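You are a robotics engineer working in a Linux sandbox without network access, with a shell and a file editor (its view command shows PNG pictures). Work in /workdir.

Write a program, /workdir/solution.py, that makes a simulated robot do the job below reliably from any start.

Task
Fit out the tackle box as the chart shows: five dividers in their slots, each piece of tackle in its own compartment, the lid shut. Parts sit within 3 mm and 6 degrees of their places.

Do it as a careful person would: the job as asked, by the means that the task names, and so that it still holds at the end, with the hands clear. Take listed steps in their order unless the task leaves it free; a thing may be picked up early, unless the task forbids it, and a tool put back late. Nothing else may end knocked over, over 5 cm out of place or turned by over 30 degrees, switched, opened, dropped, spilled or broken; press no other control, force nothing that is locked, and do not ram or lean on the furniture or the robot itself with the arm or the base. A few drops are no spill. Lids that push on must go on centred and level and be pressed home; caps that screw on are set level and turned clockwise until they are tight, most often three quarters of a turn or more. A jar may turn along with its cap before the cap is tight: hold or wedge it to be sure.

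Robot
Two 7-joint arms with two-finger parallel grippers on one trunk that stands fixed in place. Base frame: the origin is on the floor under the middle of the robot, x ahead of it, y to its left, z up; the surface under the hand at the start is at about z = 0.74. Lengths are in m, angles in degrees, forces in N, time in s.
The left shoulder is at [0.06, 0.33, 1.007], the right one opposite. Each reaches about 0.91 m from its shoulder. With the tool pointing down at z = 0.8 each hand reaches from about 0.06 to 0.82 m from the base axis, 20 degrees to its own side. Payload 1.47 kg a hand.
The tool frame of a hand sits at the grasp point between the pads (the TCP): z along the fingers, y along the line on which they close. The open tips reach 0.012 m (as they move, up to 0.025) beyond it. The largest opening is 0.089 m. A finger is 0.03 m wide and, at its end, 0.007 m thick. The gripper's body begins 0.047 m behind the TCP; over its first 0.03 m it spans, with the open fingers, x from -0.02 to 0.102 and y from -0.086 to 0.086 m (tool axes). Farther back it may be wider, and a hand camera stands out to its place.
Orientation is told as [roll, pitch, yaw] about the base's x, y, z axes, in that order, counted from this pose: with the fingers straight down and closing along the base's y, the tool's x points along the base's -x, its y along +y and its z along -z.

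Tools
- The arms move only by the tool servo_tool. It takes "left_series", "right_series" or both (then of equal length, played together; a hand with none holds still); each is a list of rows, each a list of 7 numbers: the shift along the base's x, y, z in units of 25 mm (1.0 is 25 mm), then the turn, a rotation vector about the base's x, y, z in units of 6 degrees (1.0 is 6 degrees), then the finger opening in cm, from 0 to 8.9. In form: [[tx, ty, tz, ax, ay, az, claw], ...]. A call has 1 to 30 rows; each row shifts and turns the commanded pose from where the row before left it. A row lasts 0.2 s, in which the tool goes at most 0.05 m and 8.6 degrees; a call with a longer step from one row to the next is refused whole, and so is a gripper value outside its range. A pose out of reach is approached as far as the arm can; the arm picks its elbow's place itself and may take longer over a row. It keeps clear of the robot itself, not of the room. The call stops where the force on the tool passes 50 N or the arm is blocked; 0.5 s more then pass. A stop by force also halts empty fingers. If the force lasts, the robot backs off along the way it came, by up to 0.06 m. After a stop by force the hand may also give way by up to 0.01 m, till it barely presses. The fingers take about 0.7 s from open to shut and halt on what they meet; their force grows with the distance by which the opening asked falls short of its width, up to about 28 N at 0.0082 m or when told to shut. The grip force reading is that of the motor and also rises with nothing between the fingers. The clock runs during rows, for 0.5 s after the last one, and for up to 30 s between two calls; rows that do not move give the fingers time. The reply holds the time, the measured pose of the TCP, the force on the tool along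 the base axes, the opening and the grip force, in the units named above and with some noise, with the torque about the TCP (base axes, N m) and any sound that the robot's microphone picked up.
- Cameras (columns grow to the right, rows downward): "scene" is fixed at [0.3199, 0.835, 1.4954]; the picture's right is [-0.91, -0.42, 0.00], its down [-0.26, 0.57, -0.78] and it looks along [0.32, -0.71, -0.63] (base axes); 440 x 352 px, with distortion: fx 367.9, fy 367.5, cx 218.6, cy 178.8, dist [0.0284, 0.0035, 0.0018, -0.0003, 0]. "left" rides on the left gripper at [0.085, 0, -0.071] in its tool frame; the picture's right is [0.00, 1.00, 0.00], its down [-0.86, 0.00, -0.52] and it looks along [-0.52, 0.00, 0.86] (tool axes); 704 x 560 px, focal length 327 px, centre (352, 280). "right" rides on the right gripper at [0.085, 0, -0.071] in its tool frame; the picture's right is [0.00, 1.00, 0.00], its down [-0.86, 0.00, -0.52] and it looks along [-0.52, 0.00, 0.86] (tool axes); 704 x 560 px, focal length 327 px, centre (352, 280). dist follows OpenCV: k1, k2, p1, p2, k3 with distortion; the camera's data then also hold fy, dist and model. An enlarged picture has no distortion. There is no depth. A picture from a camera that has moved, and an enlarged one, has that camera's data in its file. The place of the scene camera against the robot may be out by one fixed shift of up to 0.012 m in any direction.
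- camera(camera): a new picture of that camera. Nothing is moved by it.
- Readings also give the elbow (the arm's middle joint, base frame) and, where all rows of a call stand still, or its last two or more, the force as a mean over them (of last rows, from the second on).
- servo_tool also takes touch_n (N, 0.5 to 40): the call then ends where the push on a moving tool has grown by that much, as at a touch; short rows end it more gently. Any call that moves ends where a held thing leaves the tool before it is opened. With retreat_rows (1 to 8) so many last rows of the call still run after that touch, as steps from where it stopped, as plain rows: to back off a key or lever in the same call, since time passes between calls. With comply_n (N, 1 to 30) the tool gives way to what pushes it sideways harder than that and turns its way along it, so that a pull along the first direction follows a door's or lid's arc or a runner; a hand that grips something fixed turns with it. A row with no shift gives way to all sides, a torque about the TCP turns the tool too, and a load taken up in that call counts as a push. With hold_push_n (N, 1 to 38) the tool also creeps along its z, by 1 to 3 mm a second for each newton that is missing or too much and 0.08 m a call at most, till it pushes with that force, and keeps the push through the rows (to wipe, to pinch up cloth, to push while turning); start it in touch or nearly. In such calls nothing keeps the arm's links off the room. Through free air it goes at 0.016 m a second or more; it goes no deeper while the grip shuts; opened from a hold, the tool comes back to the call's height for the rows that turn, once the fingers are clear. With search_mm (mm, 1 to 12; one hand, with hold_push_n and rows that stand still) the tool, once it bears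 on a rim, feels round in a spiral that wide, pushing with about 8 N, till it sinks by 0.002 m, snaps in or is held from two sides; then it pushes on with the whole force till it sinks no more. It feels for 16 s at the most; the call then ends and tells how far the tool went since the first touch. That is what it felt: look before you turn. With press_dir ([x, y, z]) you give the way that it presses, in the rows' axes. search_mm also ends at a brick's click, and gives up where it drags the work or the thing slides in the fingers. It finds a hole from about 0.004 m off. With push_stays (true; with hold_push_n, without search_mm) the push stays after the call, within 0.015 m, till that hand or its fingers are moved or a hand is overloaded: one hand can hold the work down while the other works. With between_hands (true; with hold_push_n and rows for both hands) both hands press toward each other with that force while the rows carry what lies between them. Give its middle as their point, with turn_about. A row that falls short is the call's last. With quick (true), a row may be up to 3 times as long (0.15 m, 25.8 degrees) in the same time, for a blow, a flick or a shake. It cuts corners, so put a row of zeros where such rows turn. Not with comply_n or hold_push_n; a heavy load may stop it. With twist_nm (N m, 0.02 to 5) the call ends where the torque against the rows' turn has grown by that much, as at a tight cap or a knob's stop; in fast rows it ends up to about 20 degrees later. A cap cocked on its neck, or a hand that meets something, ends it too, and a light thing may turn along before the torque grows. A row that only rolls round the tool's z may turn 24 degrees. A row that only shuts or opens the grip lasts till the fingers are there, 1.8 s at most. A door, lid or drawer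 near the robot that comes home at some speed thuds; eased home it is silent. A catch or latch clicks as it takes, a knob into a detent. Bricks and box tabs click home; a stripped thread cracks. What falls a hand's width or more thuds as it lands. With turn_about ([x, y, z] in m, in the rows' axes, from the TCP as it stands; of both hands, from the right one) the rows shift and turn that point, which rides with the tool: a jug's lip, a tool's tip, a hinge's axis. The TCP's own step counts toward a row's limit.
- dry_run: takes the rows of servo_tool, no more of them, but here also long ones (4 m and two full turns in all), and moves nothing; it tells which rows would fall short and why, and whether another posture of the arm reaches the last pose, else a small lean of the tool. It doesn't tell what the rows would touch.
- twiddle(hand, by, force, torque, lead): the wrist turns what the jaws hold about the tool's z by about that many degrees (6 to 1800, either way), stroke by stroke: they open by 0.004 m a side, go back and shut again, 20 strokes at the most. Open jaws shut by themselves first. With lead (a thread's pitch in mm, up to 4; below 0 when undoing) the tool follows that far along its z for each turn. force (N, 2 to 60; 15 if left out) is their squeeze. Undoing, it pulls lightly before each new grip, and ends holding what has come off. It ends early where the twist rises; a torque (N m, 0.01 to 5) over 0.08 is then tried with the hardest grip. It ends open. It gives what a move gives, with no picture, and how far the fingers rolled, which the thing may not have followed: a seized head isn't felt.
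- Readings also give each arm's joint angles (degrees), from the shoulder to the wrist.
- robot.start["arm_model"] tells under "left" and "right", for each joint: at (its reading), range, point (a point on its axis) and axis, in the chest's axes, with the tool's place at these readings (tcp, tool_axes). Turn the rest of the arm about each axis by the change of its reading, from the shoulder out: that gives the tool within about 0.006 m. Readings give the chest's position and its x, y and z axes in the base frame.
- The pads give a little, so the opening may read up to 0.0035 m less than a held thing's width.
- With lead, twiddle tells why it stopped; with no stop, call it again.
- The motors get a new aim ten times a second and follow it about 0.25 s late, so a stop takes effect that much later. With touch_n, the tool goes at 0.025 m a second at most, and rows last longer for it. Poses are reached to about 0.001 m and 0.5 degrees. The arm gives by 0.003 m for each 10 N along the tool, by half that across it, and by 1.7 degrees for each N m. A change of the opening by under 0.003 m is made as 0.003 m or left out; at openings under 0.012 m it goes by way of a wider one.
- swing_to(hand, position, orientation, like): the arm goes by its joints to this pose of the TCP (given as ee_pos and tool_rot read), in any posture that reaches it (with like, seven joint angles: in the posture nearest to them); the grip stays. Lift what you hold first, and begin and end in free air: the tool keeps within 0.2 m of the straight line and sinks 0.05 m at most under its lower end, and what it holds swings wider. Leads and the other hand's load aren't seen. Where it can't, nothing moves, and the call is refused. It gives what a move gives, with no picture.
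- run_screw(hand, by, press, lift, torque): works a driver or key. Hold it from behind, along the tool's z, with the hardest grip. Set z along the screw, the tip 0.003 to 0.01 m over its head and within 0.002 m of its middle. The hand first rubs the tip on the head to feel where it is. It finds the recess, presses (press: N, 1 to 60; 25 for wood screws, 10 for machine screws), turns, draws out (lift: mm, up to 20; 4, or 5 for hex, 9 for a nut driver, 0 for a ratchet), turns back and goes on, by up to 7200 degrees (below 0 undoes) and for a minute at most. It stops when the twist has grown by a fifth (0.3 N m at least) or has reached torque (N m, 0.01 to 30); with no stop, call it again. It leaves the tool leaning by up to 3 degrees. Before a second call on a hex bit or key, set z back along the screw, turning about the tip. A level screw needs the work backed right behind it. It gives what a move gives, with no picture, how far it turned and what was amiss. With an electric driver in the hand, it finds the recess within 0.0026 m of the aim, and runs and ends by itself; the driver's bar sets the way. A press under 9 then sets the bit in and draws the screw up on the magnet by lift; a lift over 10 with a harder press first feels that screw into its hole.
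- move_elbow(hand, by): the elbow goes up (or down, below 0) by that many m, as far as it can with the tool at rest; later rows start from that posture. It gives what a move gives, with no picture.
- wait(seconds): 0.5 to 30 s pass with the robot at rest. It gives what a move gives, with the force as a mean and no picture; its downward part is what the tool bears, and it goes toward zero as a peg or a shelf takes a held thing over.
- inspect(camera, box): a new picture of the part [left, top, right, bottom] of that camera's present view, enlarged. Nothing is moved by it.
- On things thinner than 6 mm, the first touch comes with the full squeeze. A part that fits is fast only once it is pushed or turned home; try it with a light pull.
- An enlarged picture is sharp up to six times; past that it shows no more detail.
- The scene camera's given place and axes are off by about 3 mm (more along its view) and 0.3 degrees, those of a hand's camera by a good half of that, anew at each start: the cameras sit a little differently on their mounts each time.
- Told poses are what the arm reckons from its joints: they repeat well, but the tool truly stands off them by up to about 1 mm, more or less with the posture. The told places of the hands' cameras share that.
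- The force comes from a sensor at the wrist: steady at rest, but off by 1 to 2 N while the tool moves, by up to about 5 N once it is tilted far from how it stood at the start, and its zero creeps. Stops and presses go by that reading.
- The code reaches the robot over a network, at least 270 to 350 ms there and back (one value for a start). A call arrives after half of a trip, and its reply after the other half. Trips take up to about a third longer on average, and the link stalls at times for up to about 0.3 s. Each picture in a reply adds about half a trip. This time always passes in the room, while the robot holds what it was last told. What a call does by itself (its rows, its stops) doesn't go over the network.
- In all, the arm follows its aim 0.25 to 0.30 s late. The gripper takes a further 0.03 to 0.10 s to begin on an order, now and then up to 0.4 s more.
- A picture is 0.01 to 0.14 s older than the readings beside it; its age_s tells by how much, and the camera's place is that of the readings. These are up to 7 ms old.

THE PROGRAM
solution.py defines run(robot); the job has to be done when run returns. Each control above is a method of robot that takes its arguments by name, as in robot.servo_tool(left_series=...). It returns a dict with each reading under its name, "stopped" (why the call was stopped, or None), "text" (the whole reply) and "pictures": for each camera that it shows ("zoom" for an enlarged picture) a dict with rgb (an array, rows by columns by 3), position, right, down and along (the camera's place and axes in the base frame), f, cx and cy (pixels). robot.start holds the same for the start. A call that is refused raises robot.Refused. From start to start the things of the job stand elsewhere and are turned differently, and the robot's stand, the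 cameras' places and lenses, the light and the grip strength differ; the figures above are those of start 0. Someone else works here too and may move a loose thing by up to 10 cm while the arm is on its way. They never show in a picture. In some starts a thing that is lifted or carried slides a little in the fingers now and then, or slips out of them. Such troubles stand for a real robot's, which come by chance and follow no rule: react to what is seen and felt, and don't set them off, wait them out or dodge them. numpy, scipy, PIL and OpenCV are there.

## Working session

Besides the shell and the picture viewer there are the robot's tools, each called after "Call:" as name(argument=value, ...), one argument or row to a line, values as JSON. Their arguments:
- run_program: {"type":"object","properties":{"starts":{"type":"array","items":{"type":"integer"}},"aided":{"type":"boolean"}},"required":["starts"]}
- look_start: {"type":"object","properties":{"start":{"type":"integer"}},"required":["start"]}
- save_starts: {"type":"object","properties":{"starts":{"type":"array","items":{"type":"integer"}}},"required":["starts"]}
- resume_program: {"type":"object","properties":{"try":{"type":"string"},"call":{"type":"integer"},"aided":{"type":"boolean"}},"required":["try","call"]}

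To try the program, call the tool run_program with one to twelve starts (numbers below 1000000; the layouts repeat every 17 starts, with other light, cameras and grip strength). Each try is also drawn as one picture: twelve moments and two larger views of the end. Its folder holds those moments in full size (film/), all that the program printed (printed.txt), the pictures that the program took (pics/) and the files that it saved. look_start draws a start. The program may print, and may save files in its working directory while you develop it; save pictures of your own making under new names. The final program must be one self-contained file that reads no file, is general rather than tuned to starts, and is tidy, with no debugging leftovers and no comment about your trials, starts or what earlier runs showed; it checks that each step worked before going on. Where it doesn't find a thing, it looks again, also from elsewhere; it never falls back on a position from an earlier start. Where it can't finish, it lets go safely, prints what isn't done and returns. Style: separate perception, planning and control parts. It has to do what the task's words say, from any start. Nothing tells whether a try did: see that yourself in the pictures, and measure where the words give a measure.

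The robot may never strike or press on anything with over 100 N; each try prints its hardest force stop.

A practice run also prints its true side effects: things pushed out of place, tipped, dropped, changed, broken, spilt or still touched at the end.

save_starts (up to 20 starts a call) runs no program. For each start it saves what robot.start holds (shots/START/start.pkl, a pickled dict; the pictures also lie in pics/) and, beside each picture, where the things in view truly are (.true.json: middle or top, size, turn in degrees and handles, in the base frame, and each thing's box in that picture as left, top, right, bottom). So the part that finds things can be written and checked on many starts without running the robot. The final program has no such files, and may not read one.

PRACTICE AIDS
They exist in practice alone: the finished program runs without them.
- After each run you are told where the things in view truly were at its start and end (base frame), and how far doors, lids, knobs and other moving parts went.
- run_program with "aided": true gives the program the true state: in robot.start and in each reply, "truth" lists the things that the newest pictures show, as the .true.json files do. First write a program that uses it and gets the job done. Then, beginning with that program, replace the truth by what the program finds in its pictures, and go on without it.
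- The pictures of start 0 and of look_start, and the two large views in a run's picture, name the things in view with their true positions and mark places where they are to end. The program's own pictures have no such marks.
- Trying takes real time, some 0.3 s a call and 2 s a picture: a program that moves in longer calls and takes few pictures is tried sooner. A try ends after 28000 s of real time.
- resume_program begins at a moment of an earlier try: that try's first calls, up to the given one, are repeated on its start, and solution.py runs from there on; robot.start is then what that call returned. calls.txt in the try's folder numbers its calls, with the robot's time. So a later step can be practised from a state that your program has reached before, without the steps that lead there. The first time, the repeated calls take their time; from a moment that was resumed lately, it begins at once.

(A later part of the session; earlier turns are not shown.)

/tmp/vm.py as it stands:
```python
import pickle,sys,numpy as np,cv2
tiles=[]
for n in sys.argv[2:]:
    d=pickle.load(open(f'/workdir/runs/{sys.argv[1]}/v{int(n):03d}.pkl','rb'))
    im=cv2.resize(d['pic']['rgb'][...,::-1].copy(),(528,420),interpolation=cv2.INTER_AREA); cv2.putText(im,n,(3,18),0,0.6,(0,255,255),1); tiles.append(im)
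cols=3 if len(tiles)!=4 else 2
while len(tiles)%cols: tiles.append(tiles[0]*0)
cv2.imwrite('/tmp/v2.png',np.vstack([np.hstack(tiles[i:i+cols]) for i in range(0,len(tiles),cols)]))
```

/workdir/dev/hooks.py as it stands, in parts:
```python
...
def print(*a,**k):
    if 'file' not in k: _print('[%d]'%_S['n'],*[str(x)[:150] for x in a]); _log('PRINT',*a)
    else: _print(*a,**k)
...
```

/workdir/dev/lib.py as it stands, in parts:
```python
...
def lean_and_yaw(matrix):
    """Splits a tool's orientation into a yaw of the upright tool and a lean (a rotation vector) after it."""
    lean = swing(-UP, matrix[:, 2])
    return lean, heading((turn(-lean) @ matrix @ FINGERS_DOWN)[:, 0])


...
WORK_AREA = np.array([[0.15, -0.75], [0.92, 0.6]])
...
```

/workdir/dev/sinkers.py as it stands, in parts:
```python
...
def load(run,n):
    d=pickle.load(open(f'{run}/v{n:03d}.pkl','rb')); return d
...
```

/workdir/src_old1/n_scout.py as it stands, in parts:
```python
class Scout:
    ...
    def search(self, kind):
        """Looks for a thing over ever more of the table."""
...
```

```bash
cd /workdir && ls runs/081_start522/film; python3 /tmp/vm.py 081_start522 466 475 478; grep -h "slipped out" -B5 runs/0[67][0-9]_start*/log.txt runs/081*/log.txt 2>/dev/null | grep -E "stopped in row|slipped" | cut -c1-150 | head -70
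```

```text
00_0s.png
01_40s.png
02_105s.png
03_152s.png
04_222s.png
05_310s.png
06_485s.png
07_668s.png
08_873s.png
09_1031s.png
10_1207s.png
11_1310s.png
[50 898s]   reply ['stopped in row 12 (right hand): the held thing left the tool; the commanded pose is now the measured one']
[50 898s] PRINT Setback: the float slipped out.
[73 170s]   reply ['stopped in row 5 (left hand): the held thing left the tool; the commanded pose is now the measured one']
[73 170s] PRINT Setback: the divider slipped out.
[107 224s]   reply ['stopped in row 6 (left hand): the held thing left the tool; the commanded pose is now the measured one']
[107 224s] PRINT Setback: the divider slipped out.
[113 236s]   reply ['stopped in row 5 (left hand): the held thing left the tool; the commanded pose is now the measured one']
[113 236s] PRINT Setback: the divider slipped out.
[78 176s]   reply ["stopped in row 23 (left hand): the force on the tool changed by as much as was asked; the commanded pose now lies on the row's l
[78 176s] ENTRY 6 stopped in row 23  div in box [-54.8 -38.3  -0.7] [-0.3  0.2  0.3] F [0.2 0.3 0.4] T [-0.02, -0.01, 0.01] tool 536,-60,799 y-179 l0
[80 176s] PRINT Setback: the divider slipped out.
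[192 340s]   reply ['stopped in row 6 (left hand): the held thing left the tool; the commanded pose is now the measured one']
[192 340s] PRINT Setback: the divider slipped out.
[581 1111s]   reply ['stopped in row 9 (right hand): the held thing left the tool; the commanded pose is now the measured one']
[581 1111s] PRINT Setback: the leader spool slipped out.
[596 1168s]   reply ['stopped in row 3 (right hand): the held thing left the tool; the commanded pose is now the measured one']
[596 1168s] PRINT Setback: the float slipped out.
[433 814s]   reply ['stopped in row 10 (right hand): the held thing left the tool; the commanded pose is now the measured one']
[433 814s] PRINT Setback: the leader spool slipped out.
[448 839s]   reply ['stopped in row 13 (right hand): the held thing left the tool; the commanded pose is now the measured one']
[448 839s] PRINT Setback: the leader spool slipped out.
[93 198s]   reply ['stopped in row 20 (left hand): the held thing left the tool; the commanded pose is now the measured one']
[93 198s] PRINT Setback: the divider slipped out.
[121 241s]   reply ['stopped in row 6 (left hand): the held thing left the tool; the commanded pose is now the measured one']
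[122 244s] PRINT Setback: the divider slipped out.
[424 771s]   reply ['stopped in row 8 (right hand): the held thing left the tool; the commanded pose is now the measured one']
[424 771s] PRINT Setback: the bead tub slipped out.
[306 535s]   reply ['stopped in row 20 (right hand): the held thing left the tool; the commanded pose is now the measured one']
[306 535s] PRINT Setback: the sinker slipped out.
[119 233s]   reply ['stopped in row 6 (left hand): the held thing left the tool; the commanded pose is now the measured one']
[119 233s] PRINT Setback: the divider slipped out.
[241 458s]   reply ['stopped in row 5 (right hand): the held thing left the tool; the commanded pose is now the measured one']
[241 458s] PRINT Setback: the pencil slipped out.
[93 196s]   reply ['stopped in row 15 (left hand): the held thing left the tool; the commanded pose is now the measured one']
[93 196s] PRINT Setback: the divider slipped out.
[264 510s]   reply ['stopped in row 6 (left hand): the held thing left the tool; the commanded pose is now the measured one']
[264 510s] PRINT Setback: the divider slipped out.
[138 272s]   reply ['stopped in row 6 (left hand): the held thing left the tool; the commanded pose is now the measured one']
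[138 272s] PRINT Setback: the divider slipped out.
[173 346s]   reply ['stopped in row 10 (left hand): the held thing left the tool; the commanded pose is now the measured one']
[173 346s] PRINT Setback: the divider slipped out.
[651 1210s]   reply ['stopped in row 9 (right hand): the held thing left the tool; the commanded pose is now the measured one']
[651 1210s] PRINT Setback: the leader spool slipped out.
[318 645s]   reply ['stopped in row 7 (right hand): the held thing left the tool; the commanded pose is now the measured one']
[318 645s] PRINT Setback: the popper slipped out.
[422 852s]   reply ['stopped in row 13 (right hand): the held thing left the tool; the commanded pose is now the measured one']
[422 852s] PRINT Setback: the float slipped out.
[74 168s]   reply ['stopped in row 5 (left hand): the held thing left the tool; the commanded pose is now the measured one']
[74 168s] PRINT Setback: the divider slipped out.
[306 592s]   reply ['stopped in row 22 (right hand): the held thing left the tool; the commanded pose is now the measured one']
[306 592s] PRINT Setback: the popper slipped out.
[472 895s]   reply ['heard: thud', 'stopped in row 17 (right hand): the held thing left the tool; the commanded pose is now the measured one']
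[472 895s] PRINT Setback: the bead tub slipped out.
```

View /tmp/v2.png

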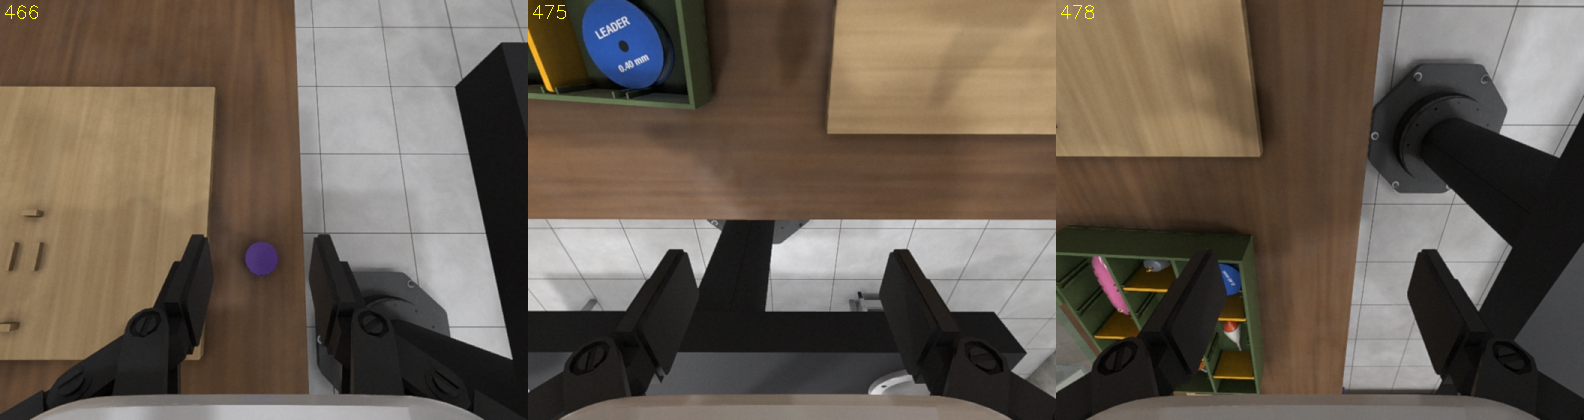

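```bash
cd /workdir && python3 - <<'EOF'
import sys; sys.path.insert(0,'/workdir/dev')
from sinkers import *
for n in (466,475,478):
    d=load('/workdir/runs/081_start522',n); print(n,d['tool'][0].round(3),lean_and_yaw(d['tool'][1]),[(t[0],t[1].round(3)) for t in d['things'] if t[0]=='bead tub'],[ (t['name'],t['centre']) for t in d['truth'] if 'tub' in t['name']])
print(WORK_AREA)
EOF
cat src/j_plan.py
```

```text
466 [ 0.411 -0.223  0.838] (array([-4.49000757e+01,  3.26538445e-02,  0.00000000e+00]), 90.05868083716813) [('bead tub', array([ 0.411, -0.24 ,  0.751]))] [('purple bead tub', [0.411, -0.241, 0.751])]
475 [ 0.414 -0.145  0.852] (array([ 0.20034917,  0.19964982, -0.        ]), 179.89965093344074) [('bead tub', array([ 0.414, -0.145,  0.752]))] [('purple bead tub', [0.454, 0.541, 0.013])]
478 [ 0.414 -0.144  0.852] (array([-0.10017428,  0.09982537,  0.        ]), 90.09991273349308) [('bead tub', array([ 0.414, -0.145,  0.752]))] [('purple bead tub', [0.426, 0.478, 0.013])]
[[ 0.15 -0.75]
 [ 0.92  0.6 ]]

# ======================================================================================================================
# Planning
# ======================================================================================================================

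@dataclass(frozen=True, eq=False)
class Reach:
    """What one arm can reach, from its model."""
    shoulder: np.ndarray
    length: float
    wrist_back: float
    wrist_aside: float
    sign: int

    @staticmethod
    def of(readings, side):
        model = readings["arm_model"][side]
        points = np.array(model["point"])
        wrist = Pose(np.array(model["tcp"]), np.array(model["tool_axes"]).T).local(points[5])
        length = np.linalg.norm(points[3] - points[1]) + np.linalg.norm(points[5] - points[3])
        return Reach(points[1] + readings["chest position"], length, -wrist[2], np.hypot(*wrist[:2]),
                     1 if side == "left" else -1)

    def spare(self, tool):
        """How much farther the arm could stretch at that pose."""
        shoulder = tool.local(self.shoulder)
        return self.length - np.hypot(shoulder[2] + self.wrist_back, np.hypot(*shoulder[:2]) - self.wrist_aside)

    def middle_yaw(self, tool):
        """The yaw at which the last joint is in the middle of its range of nearly one turn."""
        return heading(tool.p - self.wrist_back * tool.R[:, 2] - self.shoulder) + 180 * self.sign

    def within(self, tool, spare=0.02):
        """The pose, drawn toward the shoulder until the arm has that much to spare."""
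        toward = unit((self.shoulder - tool.p) * [1, 1, 0])
        poses = (tool.shifted(toward * way) for way in np.arange(0, 0.4, 0.01))
        return next((pose for pose in poses if self.spare(pose) >= spare), tool)

    def strain(self, tool):
        """A cost for a pose that stretches the arm or winds up the wrist; infinite out of reach."""
        spare = self.spare(tool)
        if spare < 0.012:
            return np.inf
        spare_turn = 180 - abs(wrap(lean_and_yaw(tool.R)[1] - self.middle_yaw(tool)))
        return 150 * max(0.035 - spare, 0) + max(25 - spare_turn, 0) * (0.15 if spare > 0.08 else 0.4)

    def sweep(self, start, yaw, goals, step, turn_step=8.0):
        """Poses along straight moves through the goals, which turn the way round that the last joint allows."""
        poses = []
        for goal in goals:
            lean, (last_lean, last_yaw) = lean_and_yaw(start.R)[0], lean_and_yaw(goal.R)
            last_yaw, middle = yaw + wrap(last_yaw - yaw), self.middle_yaw(goal)
            if abs(last_yaw - middle) > 183 and (abs(last_yaw - yaw) > 20 or np.linalg.norm(goal.p - start.p) > 0.12):
                last_yaw = middle + wrap(last_yaw - middle)
            angle = np.linalg.norm(last_lean - lean) + abs(last_yaw - yaw)
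            count = int(np.ceil(max(np.linalg.norm(goal.p - start.p) / step, angle / turn_step, 1)))
            poses += [Pose(start.p + t * (goal.p - start.p),
                           turn(lean + t * (last_lean - lean)) @ spin(yaw + t * (last_yaw - yaw)) @ FINGERS_DOWN)
                      for t in np.arange(1, count + 1) / count]
            start, yaw = goal, last_yaw
        return poses


def lean_cost(rise):
    """A cost for a tool whose fingers point along a direction with that z."""
    return (np.degrees(np.arccos(np.clip(-rise, -1, 1))) / 12) ** 2


@lru_cache(maxsize=None)
def hand_points(fifths_of_mm):
    gap = fifths_of_mm / 5000
    return (np.concatenate([block.surface(0.004) for block in finger_blocks(gap)]),
            np.concatenate([block.surface(0.014) for block in body_blocks(gap)]))


def finger_points(tool, gap):
    return tool.apply(hand_points(round(gap * 5000))[0])


def body_points(tool, gap):
    return tool.apply(hand_points(round(gap * 5000))[1])


def distances(points, obstacles, enough):
    """The least distance of the points from each obstacle that may be nearer than enough; below 0 inside it."""
    columns = np.ascontiguousarray(points.T)
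    low, high = columns.min(1), columns.max(1)
    middle, radius = (low + high) / 2, np.linalg.norm(high - low) / 2
    return (float(obstacle.distance(points).min()) for obstacle in obstacles
            if obstacle.distance(middle) - radius < enough)


def clearance(points, obstacles, enough=0.03):
    return min([enough, *distances(points, obstacles, enough)])


def is_clear(points, obstacles, margin):
    return all(distance >= margin for distance in distances(points, obstacles, margin))


def hand_clearance(tool, gap, obstacles, enough=0.03):
    return clearance(body_points(tool, gap), obstacles, clearance(finger_points(tool, gap), obstacles, enough))


def nearby(obstacles, point, radius):
    """The obstacles within a radius of a point, nearest first."""
    return sorted((obstacle for obstacle in obstacles if obstacle.distance(point) < radius),
                  key=lambda obstacle: obstacle.distance(point))
```

```bash
cd /workdir && python3 - <<'EOF'
import json,glob,collections
rows={}
for f in glob.glob('shots/*/pics/*.true.json')+glob.glob('shots/*/*.true.json'):
    s=int(f.split('/')[1].replace('start','')) if f.split('/')[1].replace('start','').isdigit() else None
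    try: d=json.load(open(f))
    except Exception as e: continue
    L=d if isinstance(d,list) else d.get('things',d)
    for t in L:
        if isinstance(t,dict) and any(k in t['name'] for k in('spool','tub','float','minnow','popper')):
            rows.setdefault(s%17,{}).setdefault(t['name'].split()[-1] if 'lure' not in t['name'] else t['name'].split()[1],set()).add(t.get('tilt'))
for k in sorted(rows): print(k,rows[k])
EOF
sed -n 1,200p src/b_models.py
```

```text
0 {'minnow': {134}, 'popper': {0}, 'tub': {0}, 'float': {19}, 'spool': {0}}
1 {'minnow': {0}, 'popper': {0}, 'tub': {0}, 'float': {33}, 'spool': {35}}
2 {'minnow': {0}, 'popper': {0}, 'tub': {0}, 'float': {19}, 'spool': {0}}
3 {'minnow': {0}, 'popper': {0}, 'tub': {0}, 'float': {19}, 'spool': {28}}
4 {'minnow': {0}, 'popper': {0}, 'tub': {86}, 'float': {19}, 'spool': {0}}
5 {'minnow': {0}, 'popper': {14}, 'tub': {0}, 'float': {9}, 'spool': {0}}
6 {'minnow': {0}, 'popper': {0}, 'tub': {86}, 'float': {19}, 'spool': {0}}
7 {'minnow': {0}, 'popper': {0}, 'tub': {0}, 'float': {19}, 'spool': {18}}
8 {'minnow': {0}, 'popper': {0}, 'tub': {0}, 'float': {19}, 'spool': {0}}
9 {'minnow': {0}, 'popper': {0}, 'tub': {0}, 'float': {21}, 'spool': {0}}
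10 {'minnow': {0}, 'popper': {0}, 'tub': {0}, 'float': {19}, 'spool': {0}}
11 {'minnow': {0}, 'popper': {0}, 'tub': {0}, 'float': {19}, 'spool': {31}}
12 {'minnow': {0}, 'popper': {0}, 'tub': {180}, 'float': {11}, 'spool': {0}}
13 {'minnow': {0}, 'popper': {0}, 'tub': {0}, 'float': {19}, 'spool': {33}}
14 {'minnow': {0}, 'popper': {0}, 'tub': {0}, 'float': {19}, 'spool': {0}}
15 {'minnow': {0}, 'popper': {0}, 'tub': {0}, 'float': {19}, 'spool': {0}}
16 {'minnow': {0}, 'popper': {2}, 'tub': {0}, 'float': {19}, 'spool': {0}}

# ======================================================================================================================
# Models of the things and of the hand
# ======================================================================================================================

TABLE_Z = 0.74
WORK_AREA = np.array([[0.15, -0.75], [0.92, 0.6]])
PLACE_SHIFT, PLACE_ANGLE = 0.003, 6.0  # How far a part may sit off its place.

# The box's frame lies in the middle of its rim, x toward the hinge and y to the left.
BOX_HALF = np.array([0.0825, 0.116])
BOX_HEIGHT = 0.036
WALL = 0.003
LANES, SLOTS = 3, 5
LANE_PITCH = (2 * BOX_HALF[0] - WALL) / LANES
SLOT_PITCH = 2 * (BOX_HALF[1] - WALL) / (SLOTS + 1)
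RIM_Z = TABLE_Z + BOX_HEIGHT
FLOOR_Z = TABLE_Z + 0.0035


def lane_x(lane):
    """Lanes count from the front."""
    return (lane - (LANES - 1) / 2) * LANE_PITCH


def slot_y(slot):
    """Slots count from 1 at the left; 0 and SLOTS + 1 are the end walls."""
    return ((SLOTS + 1) / 2 - slot) * SLOT_PITCH


WIDE_OPEN = 0.0888
CAMERA = Pose(np.array([0.085, 0.0, -0.071]), turn([0, -31.1, 0]) @ spin(90))


def tip_reach(gap):
    """How far the finger tips stand out beyond the TCP; they swing on links."""
    return float(np.sqrt(0.055 ** 2 - (gap / 2 - 0.009) ** 2)) - 0.0299


@dataclass(frozen=True, eq=False)
class Block:
    """A cuboid: the pose of its middle and its half sizes."""
    pose: Pose
    half: np.ndarray

    @staticmethod
    def spanning(low, high, frame=Pose()):
        low, high = np.array(low, float), np.array(high, float)
        return Block(frame @ Pose((low + high) / 2), np.abs(high - low) / 2)

    def moved(self, frame):
        return Block(frame @ self.pose, self.half)

    def distance(self, points):
        """How far one point, or each of a list of points, lies outside the block; below 0 inside it."""
        excess = np.ascontiguousarray((np.abs(self.pose.local(points)) - self.half).T)
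        return np.sqrt((np.maximum(excess, 0) ** 2).sum(0)) + np.minimum(excess.max(0), 0)

    def entry(self, origin, rays):
        """After how many of its lengths each ray from the origin enters the block; infinite where it misses."""
        start, along = self.pose.local(origin), rays @ self.pose.R + 1e-12
        first, second = (-self.half - start) / along, (self.half - start) / along
        near, far = np.minimum(first, second).max(-1), np.maximum(first, second).min(-1)
        return np.where((near <= far) & (near > 0), near, np.inf)

    def grown(self, margin):
        return Block(self.pose, self.half + margin)

    def corners(self):
        return self.pose.apply(grid([-1, 1], [-1, 1], [-1, 1]) * self.half)

    def surface(self, spacing):
        points = grid(*(np.linspace(-1, 1, int(np.ceil(2 * half / spacing)) + 1) for half in self.half))
        return self.pose.apply(points[np.abs(points).max(1) > 0.999] * self.half)


PAD_HALF = 0.015


def finger_blocks(gap):
    """The fingers in the tool frame: a plate with a narrower bar on its back, which tapers toward the tip."""
    tip, pad = tip_reach(gap), gap / 2
    layers = ((PAD_HALF, 0, 0.0075, 0), (0.009, 0.0075, 0.01, 0.0015), (0.009, 0.01, 0.0137, 0.006))
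    return [Block.spanning((-width, side * (pad + inner), tip - low), (width, side * (pad + outer), tip - 0.044))
            for side in (-1, 1) for width, inner, outer, low in layers]


def body_blocks(gap):
    """The rest of the hand in the tool frame: links, housing, wrist and camera."""
    tip, pad, elbow = tip_reach(gap), gap / 2, 0.054 + 0.37 * gap
    blocks = [Block.spanning((-0.027, -0.054, -0.045), (0.027, 0.054, -0.080)),
              Block.spanning((-0.057, -0.050, -0.080), (0.045, 0.050, -0.150)),
              Block.spanning((-0.050, -0.050, -0.150), (0.050, 0.050, -0.290)),
              Block.spanning((0.045, -0.016, -0.064), (0.104, 0.016, -0.125))]
    for side in (-1, 1):
        blocks += [Block.spanning((-0.015, side * pad, tip - 0.039), (0.015, side * (pad + 0.018), tip - 0.070)),
                   Block.spanning((-0.009, side * pad, tip - 0.049), (0.009, side * (pad + 0.028), tip - 0.070)),
                   Block.spanning((-0.008, side * pad, tip - 0.057), (0.008, side * (pad + 0.038), tip - 0.080)),
                   Block.spanning((-0.008, side * 0.04, tip - 0.066), (0.008, side * elbow, tip - 0.095))]
    return blocks


def hand_blocks(tool, gap):
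    return [block.moved(tool) for block in finger_blocks(gap) + body_blocks(gap)]


def floor_block(box):
    return Block.spanning((*-BOX_HALF, -BOX_HEIGHT), (*BOX_HALF, FLOOR_Z - RIM_Z), box)


def wall_blocks(box):
    x, y = BOX_HALF
    spans = [((middle - WALL / 2, -y, -BOX_HEIGHT), (middle + WALL / 2, y, 0))
             for middle in lane_x(np.arange(LANES + 1) - 0.5)]
    spans += [((-x, side * y, -BOX_HEIGHT), (x, side * (y - WALL), 0)) for side in (-1, 1)]
    return [Block.spanning(low, high, box) for low, high in spans]


def rib_blocks(box):
    """The pairs of ribs that form the slots."""
    return [Block(box @ Pose(np.array([x, y, -BOX_HEIGHT / 2 - 0.001])), np.array([0.0045, 0.004, BOX_HEIGHT / 2]))
            for x, y in grid(lane_x(np.arange(LANES + 1) - 0.5), slot_y(np.arange(1, SLOTS + 1)))]


LID_OPEN, LID_SHUT = 125.0, 2.0
HINGE = np.array([0.084, 0.0, 0.001])
LID_LENGTH, TAB_END = 0.167, 0.180


def lid_frame(box, angle):
    """The lid's frame: the origin on the hinge, the lid along -x."""
    return box @ Pose(HINGE, turn([0, angle, 0]))


def lid_blocks(box, angle=LID_OPEN):
    frame = lid_frame(box, angle)
    return [Block.spanning((0, -BOX_HALF[1], -0.001), (-LID_LENGTH, BOX_HALF[1], 0.003), frame),
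            Block.spanning((-LID_LENGTH, -0.02, -0.001), (-TAB_END, 0.02, 0.004), frame)]


def spindle(profile, flatness=1.0):
    """Points on a body along x, from its half widths in mm at places along it."""
    angles = np.linspace(0, 2 * np.pi, 16, endpoint=False)
    return np.array([(x, width * np.cos(angle), flatness * width * np.sin(angle))
                     for x, width in profile.items() for angle in angles]) / 1000


def drum(profile):
    """Points on a body round z, from its radii in mm at heights along it."""
    angles = np.linspace(0, 2 * np.pi, 32, endpoint=False)
    return np.array([(radius * np.cos(angle), radius * np.sin(angle), z)
                     for z, radius in profile.items() for angle in angles]) / 1000


def slab(*size):
    return grid([-1, 1], [-1, 1], [-1, 1]) * size / 2000


def lure(profile):
    return spindle(profile, 8 / max(profile.values()))


@dataclass(frozen=True)
class Hold:
    """A place for the pads on a thing, with a cost for choosing it.

    The finger tips reach past the thing's middle by the bite. Lengthwise the pads are centred on the place or, with a
    side of -1 or 1, begin there and lie wholly on that side of it.
    """
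    bite: float
    place: float = 0.0
    side: int = 0
    cost: float = 0.0


def lure_holds(tails, waist):
    """Fingers fit into a lane only round a lure's thin tail; its waist serves for moving it on the table."""
    return (*(Hold(0.006, place, -1, cost) for place, cost in zip(tails, (0, 1, 8))), Hold(0.0055, waist, 0, 3))


@dataclass(frozen=True, eq=False)
class Kind:
    """A kind of thing: its convex parts, and the ranges of hue, saturation and value of its own colour.

    A long thing has x toward its head or its white stem, a round one z along its axis, a plate y through its faces.
    A mottled thing shows its colours on at least the coloured share of its outline, round the mark along its x.
    It lies at the pitch. The shades are its colours where it mirrors a lamp or lies in the dark. An eye is given by its
    place along x, how far to either side it may show, and the colour of its ring. Counting lip and eyelets, its middle
    lies at the centre in its x and y.
    """
    name: str
    form: str
    parts: tuple
    colour: tuple
    holds: tuple = ()
    mottled: bool = True
    coloured: float = 0.3
    mark: float = 0.0
    pitch: float = 0.0
    shades: tuple = ()
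```

```bash
cd /workdir && for f in runs/0[5-8]*/printed.txt; do l=$(grep -h "^END" $f); [ -n "$l" ] && echo "$(basename $(dirname $f)) $l"; done | python3 -c "
import sys,re
n=0
for l in sys.stdin:
    n+=1
    name=l.split()[0]; parts=l.split('END')[1].split('lid')[0].split('|')
    odd=[p.strip() for p in parts if int(re.search(r't(-?\d+)\s*$',p).group(1))>(25 if 'flo' in p else 6)]
    if odd: print(name,int(name.split('start')[1])%17,odd)
print(n)
"; sed -n 200,306p src/b_models.py; ls runs/081_start513/v7*.pkl runs/081_start513/v6[6-9]*.pkl
```

```text
050_start312 6 ['cra -4,2,5 y40 t90']
050_start315 9 ['flo 0,-2,0 y2 t54']
050_start316 10 ['bea 2,-0,1 t180', 'flo 0,1,0 y2 t54']
051_start312 6 ['cra 2,0,5 y0 t90', 'bea 70,-551,-1 t86']
054_start425 0 ['min 2,-1,2 y-2 t134', 'flo 3,2,0 y-5 t54']
056_start425 0 ['min 1,-0,2 y-2 t134']
057_start436 11 ['flo 1,0,0 y1 t54']
057_start440 15 ['flo 1,0,0 y1 t54']
057_start442 0 ['min 2,1,2 y-2 t134']
075_start489 13 ['lea -1209,735,-730 t90']
075_start491 15 ['flo 232,-124,-4 y125 t161']
076_start491 15 ['flo 0,1,0 y0 t161']
077_start489 13 ['lea -0,1,1 t180']
079_start501 8 ['flo -1,1,0 y-2 t54']
079_start504 11 ['sin 4,-1,-1 t114']
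079_start505 12 ['bea -0,-1,1 t180']
079_start507 14 ['pen 0,1,2 y-1 t43']
079_start508 15 ['flo -1,-0,0 y0 t54']
079_start510 0 ['min 0,-0,2 y0 t134']
081_start513 3 ['lea 0,1,1 t180']
081_start515 5 ['flo -2,0,-1 y0 t90']
081_start522 12 ['bea -116,353,-741 t86']
66
    shades: tuple = ()
    eye: tuple = None
    centre: tuple = (0.0, 0.0)

    @cached_property
    def points(self):
        return np.concatenate(self.parts)

    @cached_property
    def half(self):
        return np.abs(self.points).max(0)

    @cached_property
    def faces(self):
        return [np.unique(ConvexHull(part).equations.round(6), axis=0) for part in self.parts]

    @cached_property
    def skin(self):
        """Points about a millimetre apart along all of the thing's edges."""
        edges = [part[[face[corner - 1], face[corner]]] for part in self.parts for face in ConvexHull(part).simplices
                 for corner in range(3)]
        points = np.concatenate([np.linspace(*edge, int(np.linalg.norm(edge[1] - edge[0]) / 0.001) + 2)
                                 for edge in edges])
        return points[np.unique(points.round(3), axis=0, return_index=True)[1]]

    @cached_property
    def rough_skin(self):
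        return self.skin[np.unique(np.round(self.skin / 0.004), axis=0, return_index=True)[1]]

    def resting(self, pose, z):
        """The pose at that height at which the thing's lowest point lies on the level z."""
        return pose.raised(z - pose.apply(self.points)[:, 2].min())


MINNOW = Kind("minnow", "long", (lure({44: 2, 37: 5.5, 29: 8.3, 19: 9.9, 9: 10.2, -1: 9.6, -11: 8.2, -46: 2}),),
              ((100, 150), (0.3, 1), (0.12, 1)), lure_holds((-0.021, -0.015, -0.03), 0.007), centre=(0.0004, 0.0014))
PENCIL = Kind("pencil", "long",
              (lure({46: 2.5, 38: 5.5, 28: 8, 15: 9.6, 0: 10.5, -12: 10.2, -24: 8.6, -35: 6.1, -46: 2}),),
              ((300, 345), (0.16, 1), (0.15, 1)),
              (*lure_holds((-0.022, -0.027, -0.034), -0.003), Hold(0.006, 0.022, 1, 1)),
              eye=(0.034, 0.003, ((15, 75), (0.08, 0.6), (0.1, 1))), centre=(0.0007, 0.0))
CRANK = Kind("crank", "long",
             (lure({27: 2, 23: 7.5, 16.5: 10.8, 9.5: 12.3, 2.5: 12.5, -6.5: 11, -15.5: 7.5, -27.5: 2}),),
             ((19, 31), (0.62, 1), (0.2, 1)), lure_holds((-0.0055, -0.008, -0.0155), 0.0035),
             shades=(((22, 38), (0.54, 1), (0.88, 1)),), eye=(0.0165, 0.006, ((35, 75), (0.15, 0.55), (0.1, 1))),
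             centre=(0.0014, 0.0))
POPPER = Kind("popper", "long", (lure({40: 11, 10: 11.5, 0: 11, -10: 9.3, -20: 7, -40: 2.3}),),
              ((347, 369), (0.42, 1), (0.12, 1)), lure_holds((-0.019, -0.014, -0.027), 0.005), mark=-0.005)
FLOAT = Kind("float", "long", (spindle({27: 1.3, 10: 4.8, -2: 7.5, -10: 8.8, -15: 8.8, -22: 6, -26: 2}),
                               spindle({50: 1.3, 20: 1.3}), spindle({-20: 2, -50: 2})),
             ((6, 20), (0.58, 1), (0.2, 1)),
             (Hold(0.0055, -0.002), Hold(0.0055, -0.009, 0, 0.5), Hold(0.0055, 0.004, 1, 4), Hold(0.0035, 0.013, 1, 8),
              Hold(0.003, 0.016, 1, 12), Hold(0.0026, 0.019, 1, 14), Hold(0.0022, 0.022, 1, 16)),
             coloured=0.18, mark=-0.026, pitch=7.0)
SINKER = Kind("sinker", "round", (drum({-11.5: 9, -3: 11.15, 1: 10.4, 6: 8, 11: 3.5}),),
              ((0, 360), (0, 0.17), (0.1, 0.62)), (Hold(0.0058),), coloured=0.4)
SINKER_EYELET = 0.015 * UP
SINKER_LYING = 103.0  # How far it is tilted on its side, between its belly and its shoulder.
TUB = Kind("bead tub", "round", (drum({-11: 12, 5.5: 12}), drum({5.5: 13, 11: 13})), ((240, 290), (0.3, 1), (0.08, 1)),
           (Hold(-0.0062, cost=1), Hold(0.002)), coloured=0.2)
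SPOOL = Kind("leader spool", "round", (drum({-8: 21, 8: 21}),), ((200, 235), (0.35, 1), (0.1, 1)), (Hold(0.002),),
             coloured=0.15)
SNUG = (SINKER, CRANK)  # The fingers that hold these fill a lane from wall to wall.
LURES = (MINNOW, PENCIL, CRANK, POPPER)
TACKLE = (*LURES, SINKER, TUB, FLOAT, SPOOL)

DIVIDER = Kind("divider", "plate", (slab(50, 3, 31),), ((30, 50), (0.54, 1), (0.18, 1)), (Hold(0.001),), mottled=False,
               shades=(((35, 55), (0.425, 1), (0.66, 1)), ((30, 50), (0.7, 1), (0.08, 1)),
                       ((50, 62), (0.36, 1), (0.78, 1))))
SHINING_EDGE = ((36, 66), (0.12, 1), (0.6, 1))
DIVIDER_COUNT = 5
DRAWING_HALF = np.array([0.1125, 0.16])
TABLE_WOOD = ((14, 30), (0.12, 0.65), (0.12, 1))
LIGHT_WOOD = ((30, 45), (0.15, 1), (0.15, 1))
BOARD = Kind("tackle board", "board", (slab(220, 230, 12),), LIGHT_WOOD, mottled=False)
RACK = Kind("divider rack", "board", (slab(100, 200, 12),), LIGHT_WOOD, mottled=False)
BOARD_Z = TABLE_Z + 2 * BOARD.half[2]

TABLE = Block.spanning((0.1, -1.5, 0), (1.5, 1.5, TABLE_Z))
RACK_PITCH, RAIL_HEIGHT = 0.04, 0.008


def board_blocks(board):
    """The tackle board with the rails and pegs of its cradle."""
    top = BOARD.half[2]
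    return ([Block(board, BOARD.half)]
            + [Block.spanning((x - 0.002, 0.029, top), (x + 0.002, 0.053, top + 0.005), board) for x in (0.018, 0.038)]
            + [Block.spanning((0.022, y - 0.003, top), (0.036, y + 0.003, top + 0.007), board) for y in (0.007, 0.09)])


def rack_places(rack):
    """The poses in which dividers stand in the rack."""
    return [rack @ Pose(np.array([0, RACK_PITCH * (place - (DIVIDER_COUNT - 1) / 2), RACK.half[2] + DIVIDER.half[2]]))
            for place in range(DIVIDER_COUNT)]


def rack_blocks(rack):
    """The rack with a pair of rails at each place."""
    low = -DIVIDER.half[2]
    return [Block(rack, RACK.half)] + [
        Block.spanning((-0.029, side * 0.0025, low), (0.029, side * 0.0065, low + RAIL_HEIGHT), place)
        for place in rack_places(rack) for side in (-1, 1)]


def divider_seat(box, lane, slot):
    return box @ Pose(np.array([lane_x(lane), slot_y(slot), FLOOR_Z - RIM_Z + DIVIDER.half[2]]))

runs/081_start513/v660.pkl
runs/081_start513/v667.pkl
runs/081_start513/v668.pkl
runs/081_start513/v669.pkl
runs/081_start513/v675.pkl
runs/081_start513/v676.pkl
runs/081_start513/v679.pkl
runs/081_start513/v680.pkl
runs/081_start513/v683.pkl
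runs/081_start513/v686.pkl
runs/081_start513/v689.pkl
runs/081_start513/v690.pkl
runs/081_start513/v695.pkl
runs/081_start513/v696.pkl
runs/081_start513/v704.pkl
runs/081_start513/v705.pkl
```

```bash
cd /workdir && cat /tmp/crop2.py; cat dev/sinkers.py; python3 -c "
import json;d=json.load(open('start0/pics/000_right.true.json')) if __import__('os').path.exists('start0/pics/000_right.true.json') else None;print(str(d)[:1500])"; ls start0/pics; grep -n -E "minnow" runs/079_start510/log.txt | cut -c1-170 | head -20;  grep -n -E "chart" runs/079_start510/log.txt | cut -c1-170
```

```text
import pickle,sys,numpy as np,cv2,os
key=sys.argv[1]; tiles=[]; S=int(os.environ.get('S',200))
for a in sys.argv[2:]:
    run,*ns=a.split(':')
    for n in ns:
        d=pickle.load(open(f'/workdir/runs/{run}/v{int(n):03d}.pkl','rb')); p=d['pic']
        t=[t for t in d['truth'] if key in t['name']]
        if not t: continue
        t=t[0]; q=np.array(t['centre'])-p['position']; z=q@p['along']; u,v=p['cx']+p['f']*(q@p['right'])/z,p['cy']+p['f']*(q@p['down'])/z
        r=float(os.environ.get('R',0.022))*p['f']/z; s=S/2/r
        im=cv2.warpAffine(p['rgb'][...,::-1],np.array([[s,0,S/2-s*u],[0,s,S/2-s*v]]),(S,S),flags=cv2.INTER_CUBIC)
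        cv2.putText(im,f"{run[-3:]} {n} t{t['tilt']}",(3,14),0,0.45,(0,255,255),1); tiles.append(im)
C=1200//S
while len(tiles)%C: tiles.append(tiles[0]*0)
cv2.imwrite('/tmp/v2.png',np.vstack([np.hstack(tiles[i:i+C]) for i in range(0,len(tiles),C)]))
import pickle,glob,re,os,sys,numpy as np
sys.path.insert(0,'/workdir/dev')
from lib import *
KN={k.name:k for k in (*TACKLE,DIVIDER)}
def load(run,n):
    d=pickle.load(open(f'{run}/v{n:03d}.pkl','rb')); return d
def cases(kind='sinker'):
    for run in sorted(glob.glob('/workdir/runs/0*')):
        if not os.path.exists(run+'/log.txt'): continue
        for l in open(run+'/log.txt'):
            m=re.match(r'\[(\d+) .*inspect True '+kind+r' m(\S+) err (\S+) yaw \S+ tilt (\d+)/(\d+) (.*)\[(\d+), (\d+)\]',l)
            if m and all(os.path.exists(f'{run}/v{int(m[i]):03d}.pkl') for i in (7,8)):
                yield run,int(m[7]),int(m[8]),int(m[4]),int(m[5]),'OFF' in m[6]
if __name__=='__main__':
    cs=list(cases()); print(len(cs))
    from collections import Counter
    print(Counter((c[5],c[4]>20,c[3]>20) for c in cs))
    for c in cs:
        if not c[5] and (c[3]>20 or c[4]>20): print(c[0][-12:],*c[1:5],end=' | ')
def view_of(d):
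    return View(d['pic'],d['side'],Pose(),d.get('white',np.ones(3,np.float32)),[Block(Pose(p,R),h) for p,R,h in d['hands']])
def scene_of(d):
    sc=Scene(box=Pose(*d['box']),board=d.get('board') and Pose(*d['board']),rack=d.get('rack') and Pose(*d['rack']),seated=d['seated'])
    sc.things=[Sighting(KN[n],Pose(p,Rm),mt) for n,p,Rm,mt in d['things'] if n in KN]
    return sc
None
000_left.json
000_left.png
000_right.json
000_right.png
000_scene.json
000_scene.png
53:[151 283s] inspect True minnow m0.84 err -0,-1,-1 yaw 1 tilt 0/134  [148, 151]
55:[156 297s] choose minnow 5s right 467,-264,767 y92 l0 open 31/12.6 -> 682,25,772 y86 l7 drop 2 shift 0
56:[156 297s] PICK minnow tip in thing -36,-0,-6 closing [-0.  1. -0.] along [-0. -0. -1.] w 12.6 inbox False z 748
63:[183 343s] inspect True minnow m0.63 err 2,0,-1 yaw -1 tilt 0/134 OFF 1,1 y-1 [177, 182]
2:[14 28s] chart [(0, 1), (0, 4), (1, 2), (1, 5), (2, 3)] [(2, 0, 1), (2, 3, 1), (1, 0, 1), (1, 2, 1), (1, 5, 1), (0, 0, 1), (0, 1, 1), (0, 4, 1)]
```

View /workdir/start0/pics/000_left.png

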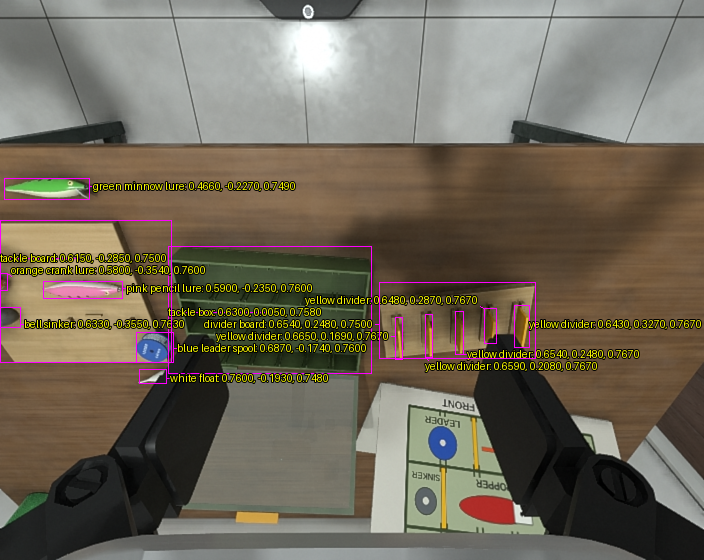

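```bash
cd /workdir && grep -h "inspect True minnow" runs/081_start51[1-4]/log.txt | cut -c1-120; grep -h "inspect True pencil" runs/079_start507/log.txt | cut -c1-120;  R=0.055 S=300 python3 /tmp/crop2.py minnow 079_start510:148:151:177:182 $(for s in 511 512 513 514; do echo -n "081_start$s:"; grep -h "inspect True minnow" runs/081_start$s/log.txt | head -1 | sed -E 's/.*\[([0-9]+), ([0-9]+)\]$/\1:\2/'; done)
```

```text
[151 298s] inspect True minnow m0.88 err 0,-0,0 yaw 1 tilt 0/0  [148, 151]
[499 908s] inspect True minnow m0.86 err 1,1,0 yaw -1 tilt 0/0  [495, 499]
[532 974s] inspect True minnow m0.85 err 2,1,-1 yaw -1 tilt 0/0 OFF 3,-1 y-2 [526, 531]
[549 1002s] inspect True minnow m0.86 err 1,1,-0 yaw -1 tilt 0/0 OFF 3,-1 y-0 [543, 548]
[567 1038s] inspect True minnow m0.85 err 2,1,-1 yaw -0 tilt 0/0 OFF 2,-1 y-0 [561, 566]
[295 555s] inspect True minnow m0.86 err -1,2,0 yaw -0 tilt 0/0  [292, 295]
[326 618s] inspect True minnow m0.79 err 2,1,-1 yaw -1 tilt 0/0 OFF 1,-2 y-2 [321, 325]
[226 451s] inspect True minnow m0.88 err 0,0,0 yaw 0 tilt 0/0  [223, 226]
[260 533s] inspect True minnow m0.82 err 1,-0,-0 yaw 0 tilt 0/0 OFF 2,-0 y-4 [254, 259]
[277 566s] inspect True minnow m0.78 err 0,0,-0 yaw -0 tilt 0/0 OFF 1,-1 y-0 [272, 276]
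[151 298s] inspect True minnow m0.82 err -0,-2,0 yaw 0 tilt 0/0  [148, 151]
[184 375s] inspect True minnow m0.85 err 3,-1,-0 yaw 0 tilt 0/0 OFF 2,-1 y0 [178, 183]
[228 425s] inspect True pencil m0.87 err 1,2,0 yaw 0 tilt 0/0  [225, 228]
[247 464s] inspect True pencil m0.87 err 1,-0,-1 yaw 0 tilt 0/43  [244, 247]
[275 511s] inspect True pencil m0.80 err 1,1,-1 yaw -1 tilt 0/43 OFF 0,3 y1 [270, 274]
[294 550s] inspect True pencil m0.80 err 1,1,-1 yaw 1 tilt 0/43 OFF 1,2 y1 [289, 293]
[310 576s] inspect True pencil m0.81 err 1,0,-1 yaw -0 tilt 0/43 OFF 1,1 y-1 [305, 309]
```

View /tmp/v2.png

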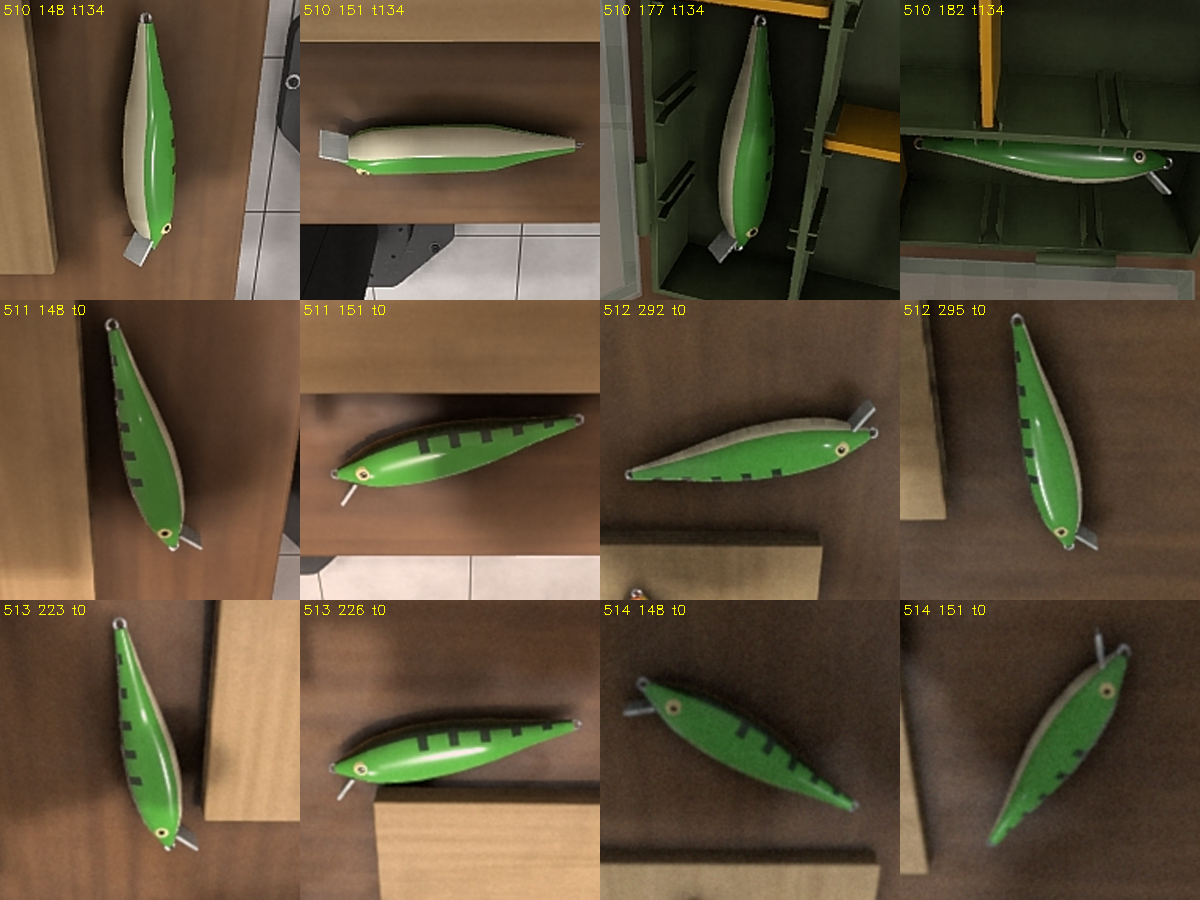

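```bash
cd /workdir && for k in pencil crank popper; do grep -H -E "inspect True $k .* tilt [0-9]+/([1-9][0-9]+) " runs/0*/log.txt | sed -E 's/runs.//; s/.log.txt:\[[0-9]+ [0-9]+s\] inspect True//' | cut -c1-110 | awk '{print}' | head -14; done;  grep -H -E "inspect True minnow .* tilt [0-9]+/([1-9][0-9]+) " runs/0*/log.txt | sed -E 's/runs.//; s/.log.txt:\[[0-9]+ [0-9]+s\] inspect True//' | cut -c1-110 | head -20; ls runs/*/v010.pkl | wc -l
```

```text
033_start27 pencil m0.87 err 2,1,-1 yaw 0 tilt 0/43  [245, 248]
033_start27 pencil m0.78 err 0,2,-1 yaw 0 tilt 0/43 OFF 1,1 y1 [268, 271]
079_start507 pencil m0.87 err 1,-0,-1 yaw 0 tilt 0/43  [244, 247]
079_start507 pencil m0.80 err 1,1,-1 yaw -1 tilt 0/43 OFF 0,3 y1 [270, 274]
079_start507 pencil m0.80 err 1,1,-1 yaw 1 tilt 0/43 OFF 1,2 y1 [289, 293]
079_start507 pencil m0.81 err 1,0,-1 yaw -0 tilt 0/43 OFF 1,1 y-1 [305, 309]
025_start13 crank m0.78 err -2,-3,-4 yaw -1 tilt 0/90  [369, 372]
025_start13 crank m0.52 err -3,1,8 yaw -3 tilt 0/90  [738, 742]
025_start13 crank m0.83 err -1,0,-0 yaw 0 tilt 0/180 OFF 10,7 y9 [772, 775]
033_start27 crank m0.82 err 2,1,-1 yaw 1 tilt 0/11  [290, 293]
050_start311 crank m0.88 err 0,-2,0 yaw 0 tilt 0/180  [251, 254]
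050_start311 crank m0.87 err 0,-2,0 yaw -1 tilt 0/180  [266, 269]
050_start312 crank m0.53 err -0,-4,-4 yaw 179 tilt 0/90 OFF -4,-1 y-141 [245, 248]
050_start312 crank m0.77 err 2,2,-4 yaw 1 tilt 0/90 OFF -4,4 y42 [276, 279]
050_start312 crank m0.42 err -4,1,-4 yaw 178 tilt 0/90 OFF -8,1 y-141 [289, 292]
050_start312 crank m0.53 err -0,1,-4 yaw -176 tilt 0/90 OFF -4,3 y-135 [302, 305]
051_start312 crank m0.81 err 0,4,-3 yaw -176 tilt 7/90 OFF -5,6 y-135 [4, 7]
051_start312 crank m0.70 err -2,4,-4 yaw 1 tilt 0/90 OFF -5,0 y-2 [19, 22]
051_start312 crank m0.67 err -2,1,-4 yaw -1 tilt 0/90 OFF -5,-3 y-4 [28, 31]
051_start312 crank m0.69 err -5,3,-4 yaw 176 tilt 0/90 OFF -4,0 y177 [42, 45]
019_start5 popper m0.90 err -1,1,0 yaw -1 tilt 16/14  [448, 452]
031_start22 popper m0.92 err -1,0,-0 yaw -1 tilt 15/14  [255, 259]
033_start31 popper m0.89 err 0,0,0 yaw 0 tilt 0/180  [284, 287]
033_start31 popper m0.87 err -1,-2,-0 yaw 2 tilt 0/180 OFF -1,-2 y1 [308, 311]
033_start32 popper m0.42 err -17,-26,-26 yaw -78 tilt 19/90 OFF 3,-74 y-11 [802, 805]
033_start32 popper m0.64 err -10,19,-19 yaw 156 tilt 10/90 OFF -6,-30 y-137 [814, 817]
033_start32 popper m0.50 err -14,21,-12 yaw 163 tilt 22/90 OFF -10,-29 y-130 [833, 836]
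033_start32 popper m0.53 err -17,-23,-25 yaw -83 tilt 20/90 OFF 2,-72 y-16 [844, 847]
034_start11 popper m0.57 err -163,79,9 yaw 178 tilt 0/90  [87, 90]
034_start11 popper m0.55 err -162,80,9 yaw 178 tilt 0/90  [116, 119]
034_start11 popper m0.57 err -162,80,9 yaw 178 tilt 0/90  [141, 144]
034_start11 popper m0.71 err 1,-2,-3 yaw -2 tilt 0/90  [162, 166]
034_start11 popper m0.77 err 1,-2,-3 yaw -2 tilt 0/90  [185, 189]
034_start28 popper m0.56 err -1,-0,-3 yaw 0 tilt 0/90  [61, 64]
025_start13 minnow m0.58 err -1,-3,-3 yaw -1 tilt 0/90 OFF -102,-45 y-15 [279, 283]
025_start13 minnow m0.57 err -1,-4,-3 yaw 2 tilt 6/90 OFF -96,-45 y-0 [611, 614]
025_start13 minnow m0.55 err -1,-3,-2 yaw -1 tilt 0/90 OFF -96,-45 y-3 [617, 621]
025_start13 minnow m0.56 err -1,-4,-2 yaw -1 tilt 0/90 OFF -96,-45 y-2 [630, 633]
025_start13 minnow m0.53 err -1,-3,-3 yaw 1 tilt 6/90 OFF -96,-45 y-1 [636, 639]
025_start13 minnow m0.56 err -1,-3,-2 yaw -1 tilt 0/90 OFF -96,-44 y-3 [648, 652]
025_start13 minnow m0.55 err -1,-3,-2 yaw -1 tilt 0/90 OFF -96,-44 y-2 [655, 658]
025_start13 minnow m0.57 err -1,-3,-2 yaw -1 tilt 0/90 OFF -96,-44 y-3 [667, 671]
025_start13 minnow m0.57 err -1,-3,-2 yaw -0 tilt 0/90 OFF -96,-44 y-2 [674, 677]
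025_start13 minnow m0.56 err -1,-3,-2 yaw -1 tilt 0/90 OFF -96,-44 y-3 [686, 690]
025_start13 minnow m0.56 err -1,-2,-2 yaw -0 tilt 0/90 OFF -96,-43 y-2 [693, 696]
025_start13 minnow m0.56 err -1,-2,-2 yaw -1 tilt 0/90 OFF -96,-44 y-3 [705, 709]
025_start13 minnow m0.56 err -1,-4,-2 yaw -0 tilt 0/90 OFF -96,-45 y-2 [712, 715]
025_start13 minnow m0.58 err -1,-3,-2 yaw -1 tilt 0/90 OFF -96,-44 y-2 [724, 728]
025_start13 minnow m0.55 err -1,-2,-2 yaw -1 tilt 0/90 OFF -96,-44 y-3 [731, 735]
025_start13 minnow m0.53 err -1,-3,-2 yaw -0 tilt 0/90 OFF -95,-44 y-3 [790, 794]
025_start13 minnow m0.51 err -1,-3,-3 yaw 3 tilt 6/90 OFF -95,-44 y0 [797, 800]
025_start13 minnow m0.53 err -1,-2,-3 yaw -1 tilt 0/90 OFF -95,-43 y-3 [809, 813]
025_start13 minnow m0.56 err -1,-2,-2 yaw 0 tilt 0/90 OFF -96,-43 y-2 [816, 819]
025_start13 minnow m0.54 err -1,-4,-2 yaw 0 tilt 0/90 OFF -95,-45 y-2 [828, 832]
76
```

```bash
cd /workdir && pick(){ for s in 511 513 515; do echo -n "081_start$s:"; grep -h "inspect True $1" runs/081_start$s/log.txt | head -1 | sed -E 's/.*\[([0-9]+), ([0-9]+)\]$/\1:\2/'; done; }; 
R=0.055 S=200 python3 /tmp/crop2.py pencil $(pick pencil) 079_start507:244:247:270:274 033_start27:245:248; cp /tmp/v2.png /tmp/a1.png
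R=0.04 S=200 python3 /tmp/crop2.py crank $(pick crank) 050_start311:251:254:266:269 050_start312:276:279; cp /tmp/v2.png /tmp/a2.png
R=0.05 S=200 python3 /tmp/crop2.py popper $(pick popper) 033_start31:284:287:308:311 034_start11:162:166; cp /tmp/v2.png /tmp/a3.png
python3 -c "
import cv2,numpy as np;cv2.imwrite('/tmp/v2.png',np.vstack([cv2.imread('/tmp/a%d.png'%i) for i in (1,2,3)]))"; ls runs/033_start27/v2* 2>/dev/null | head -2
```

```text
runs/033_start27/v201.pkl
runs/033_start27/v207.pkl
```

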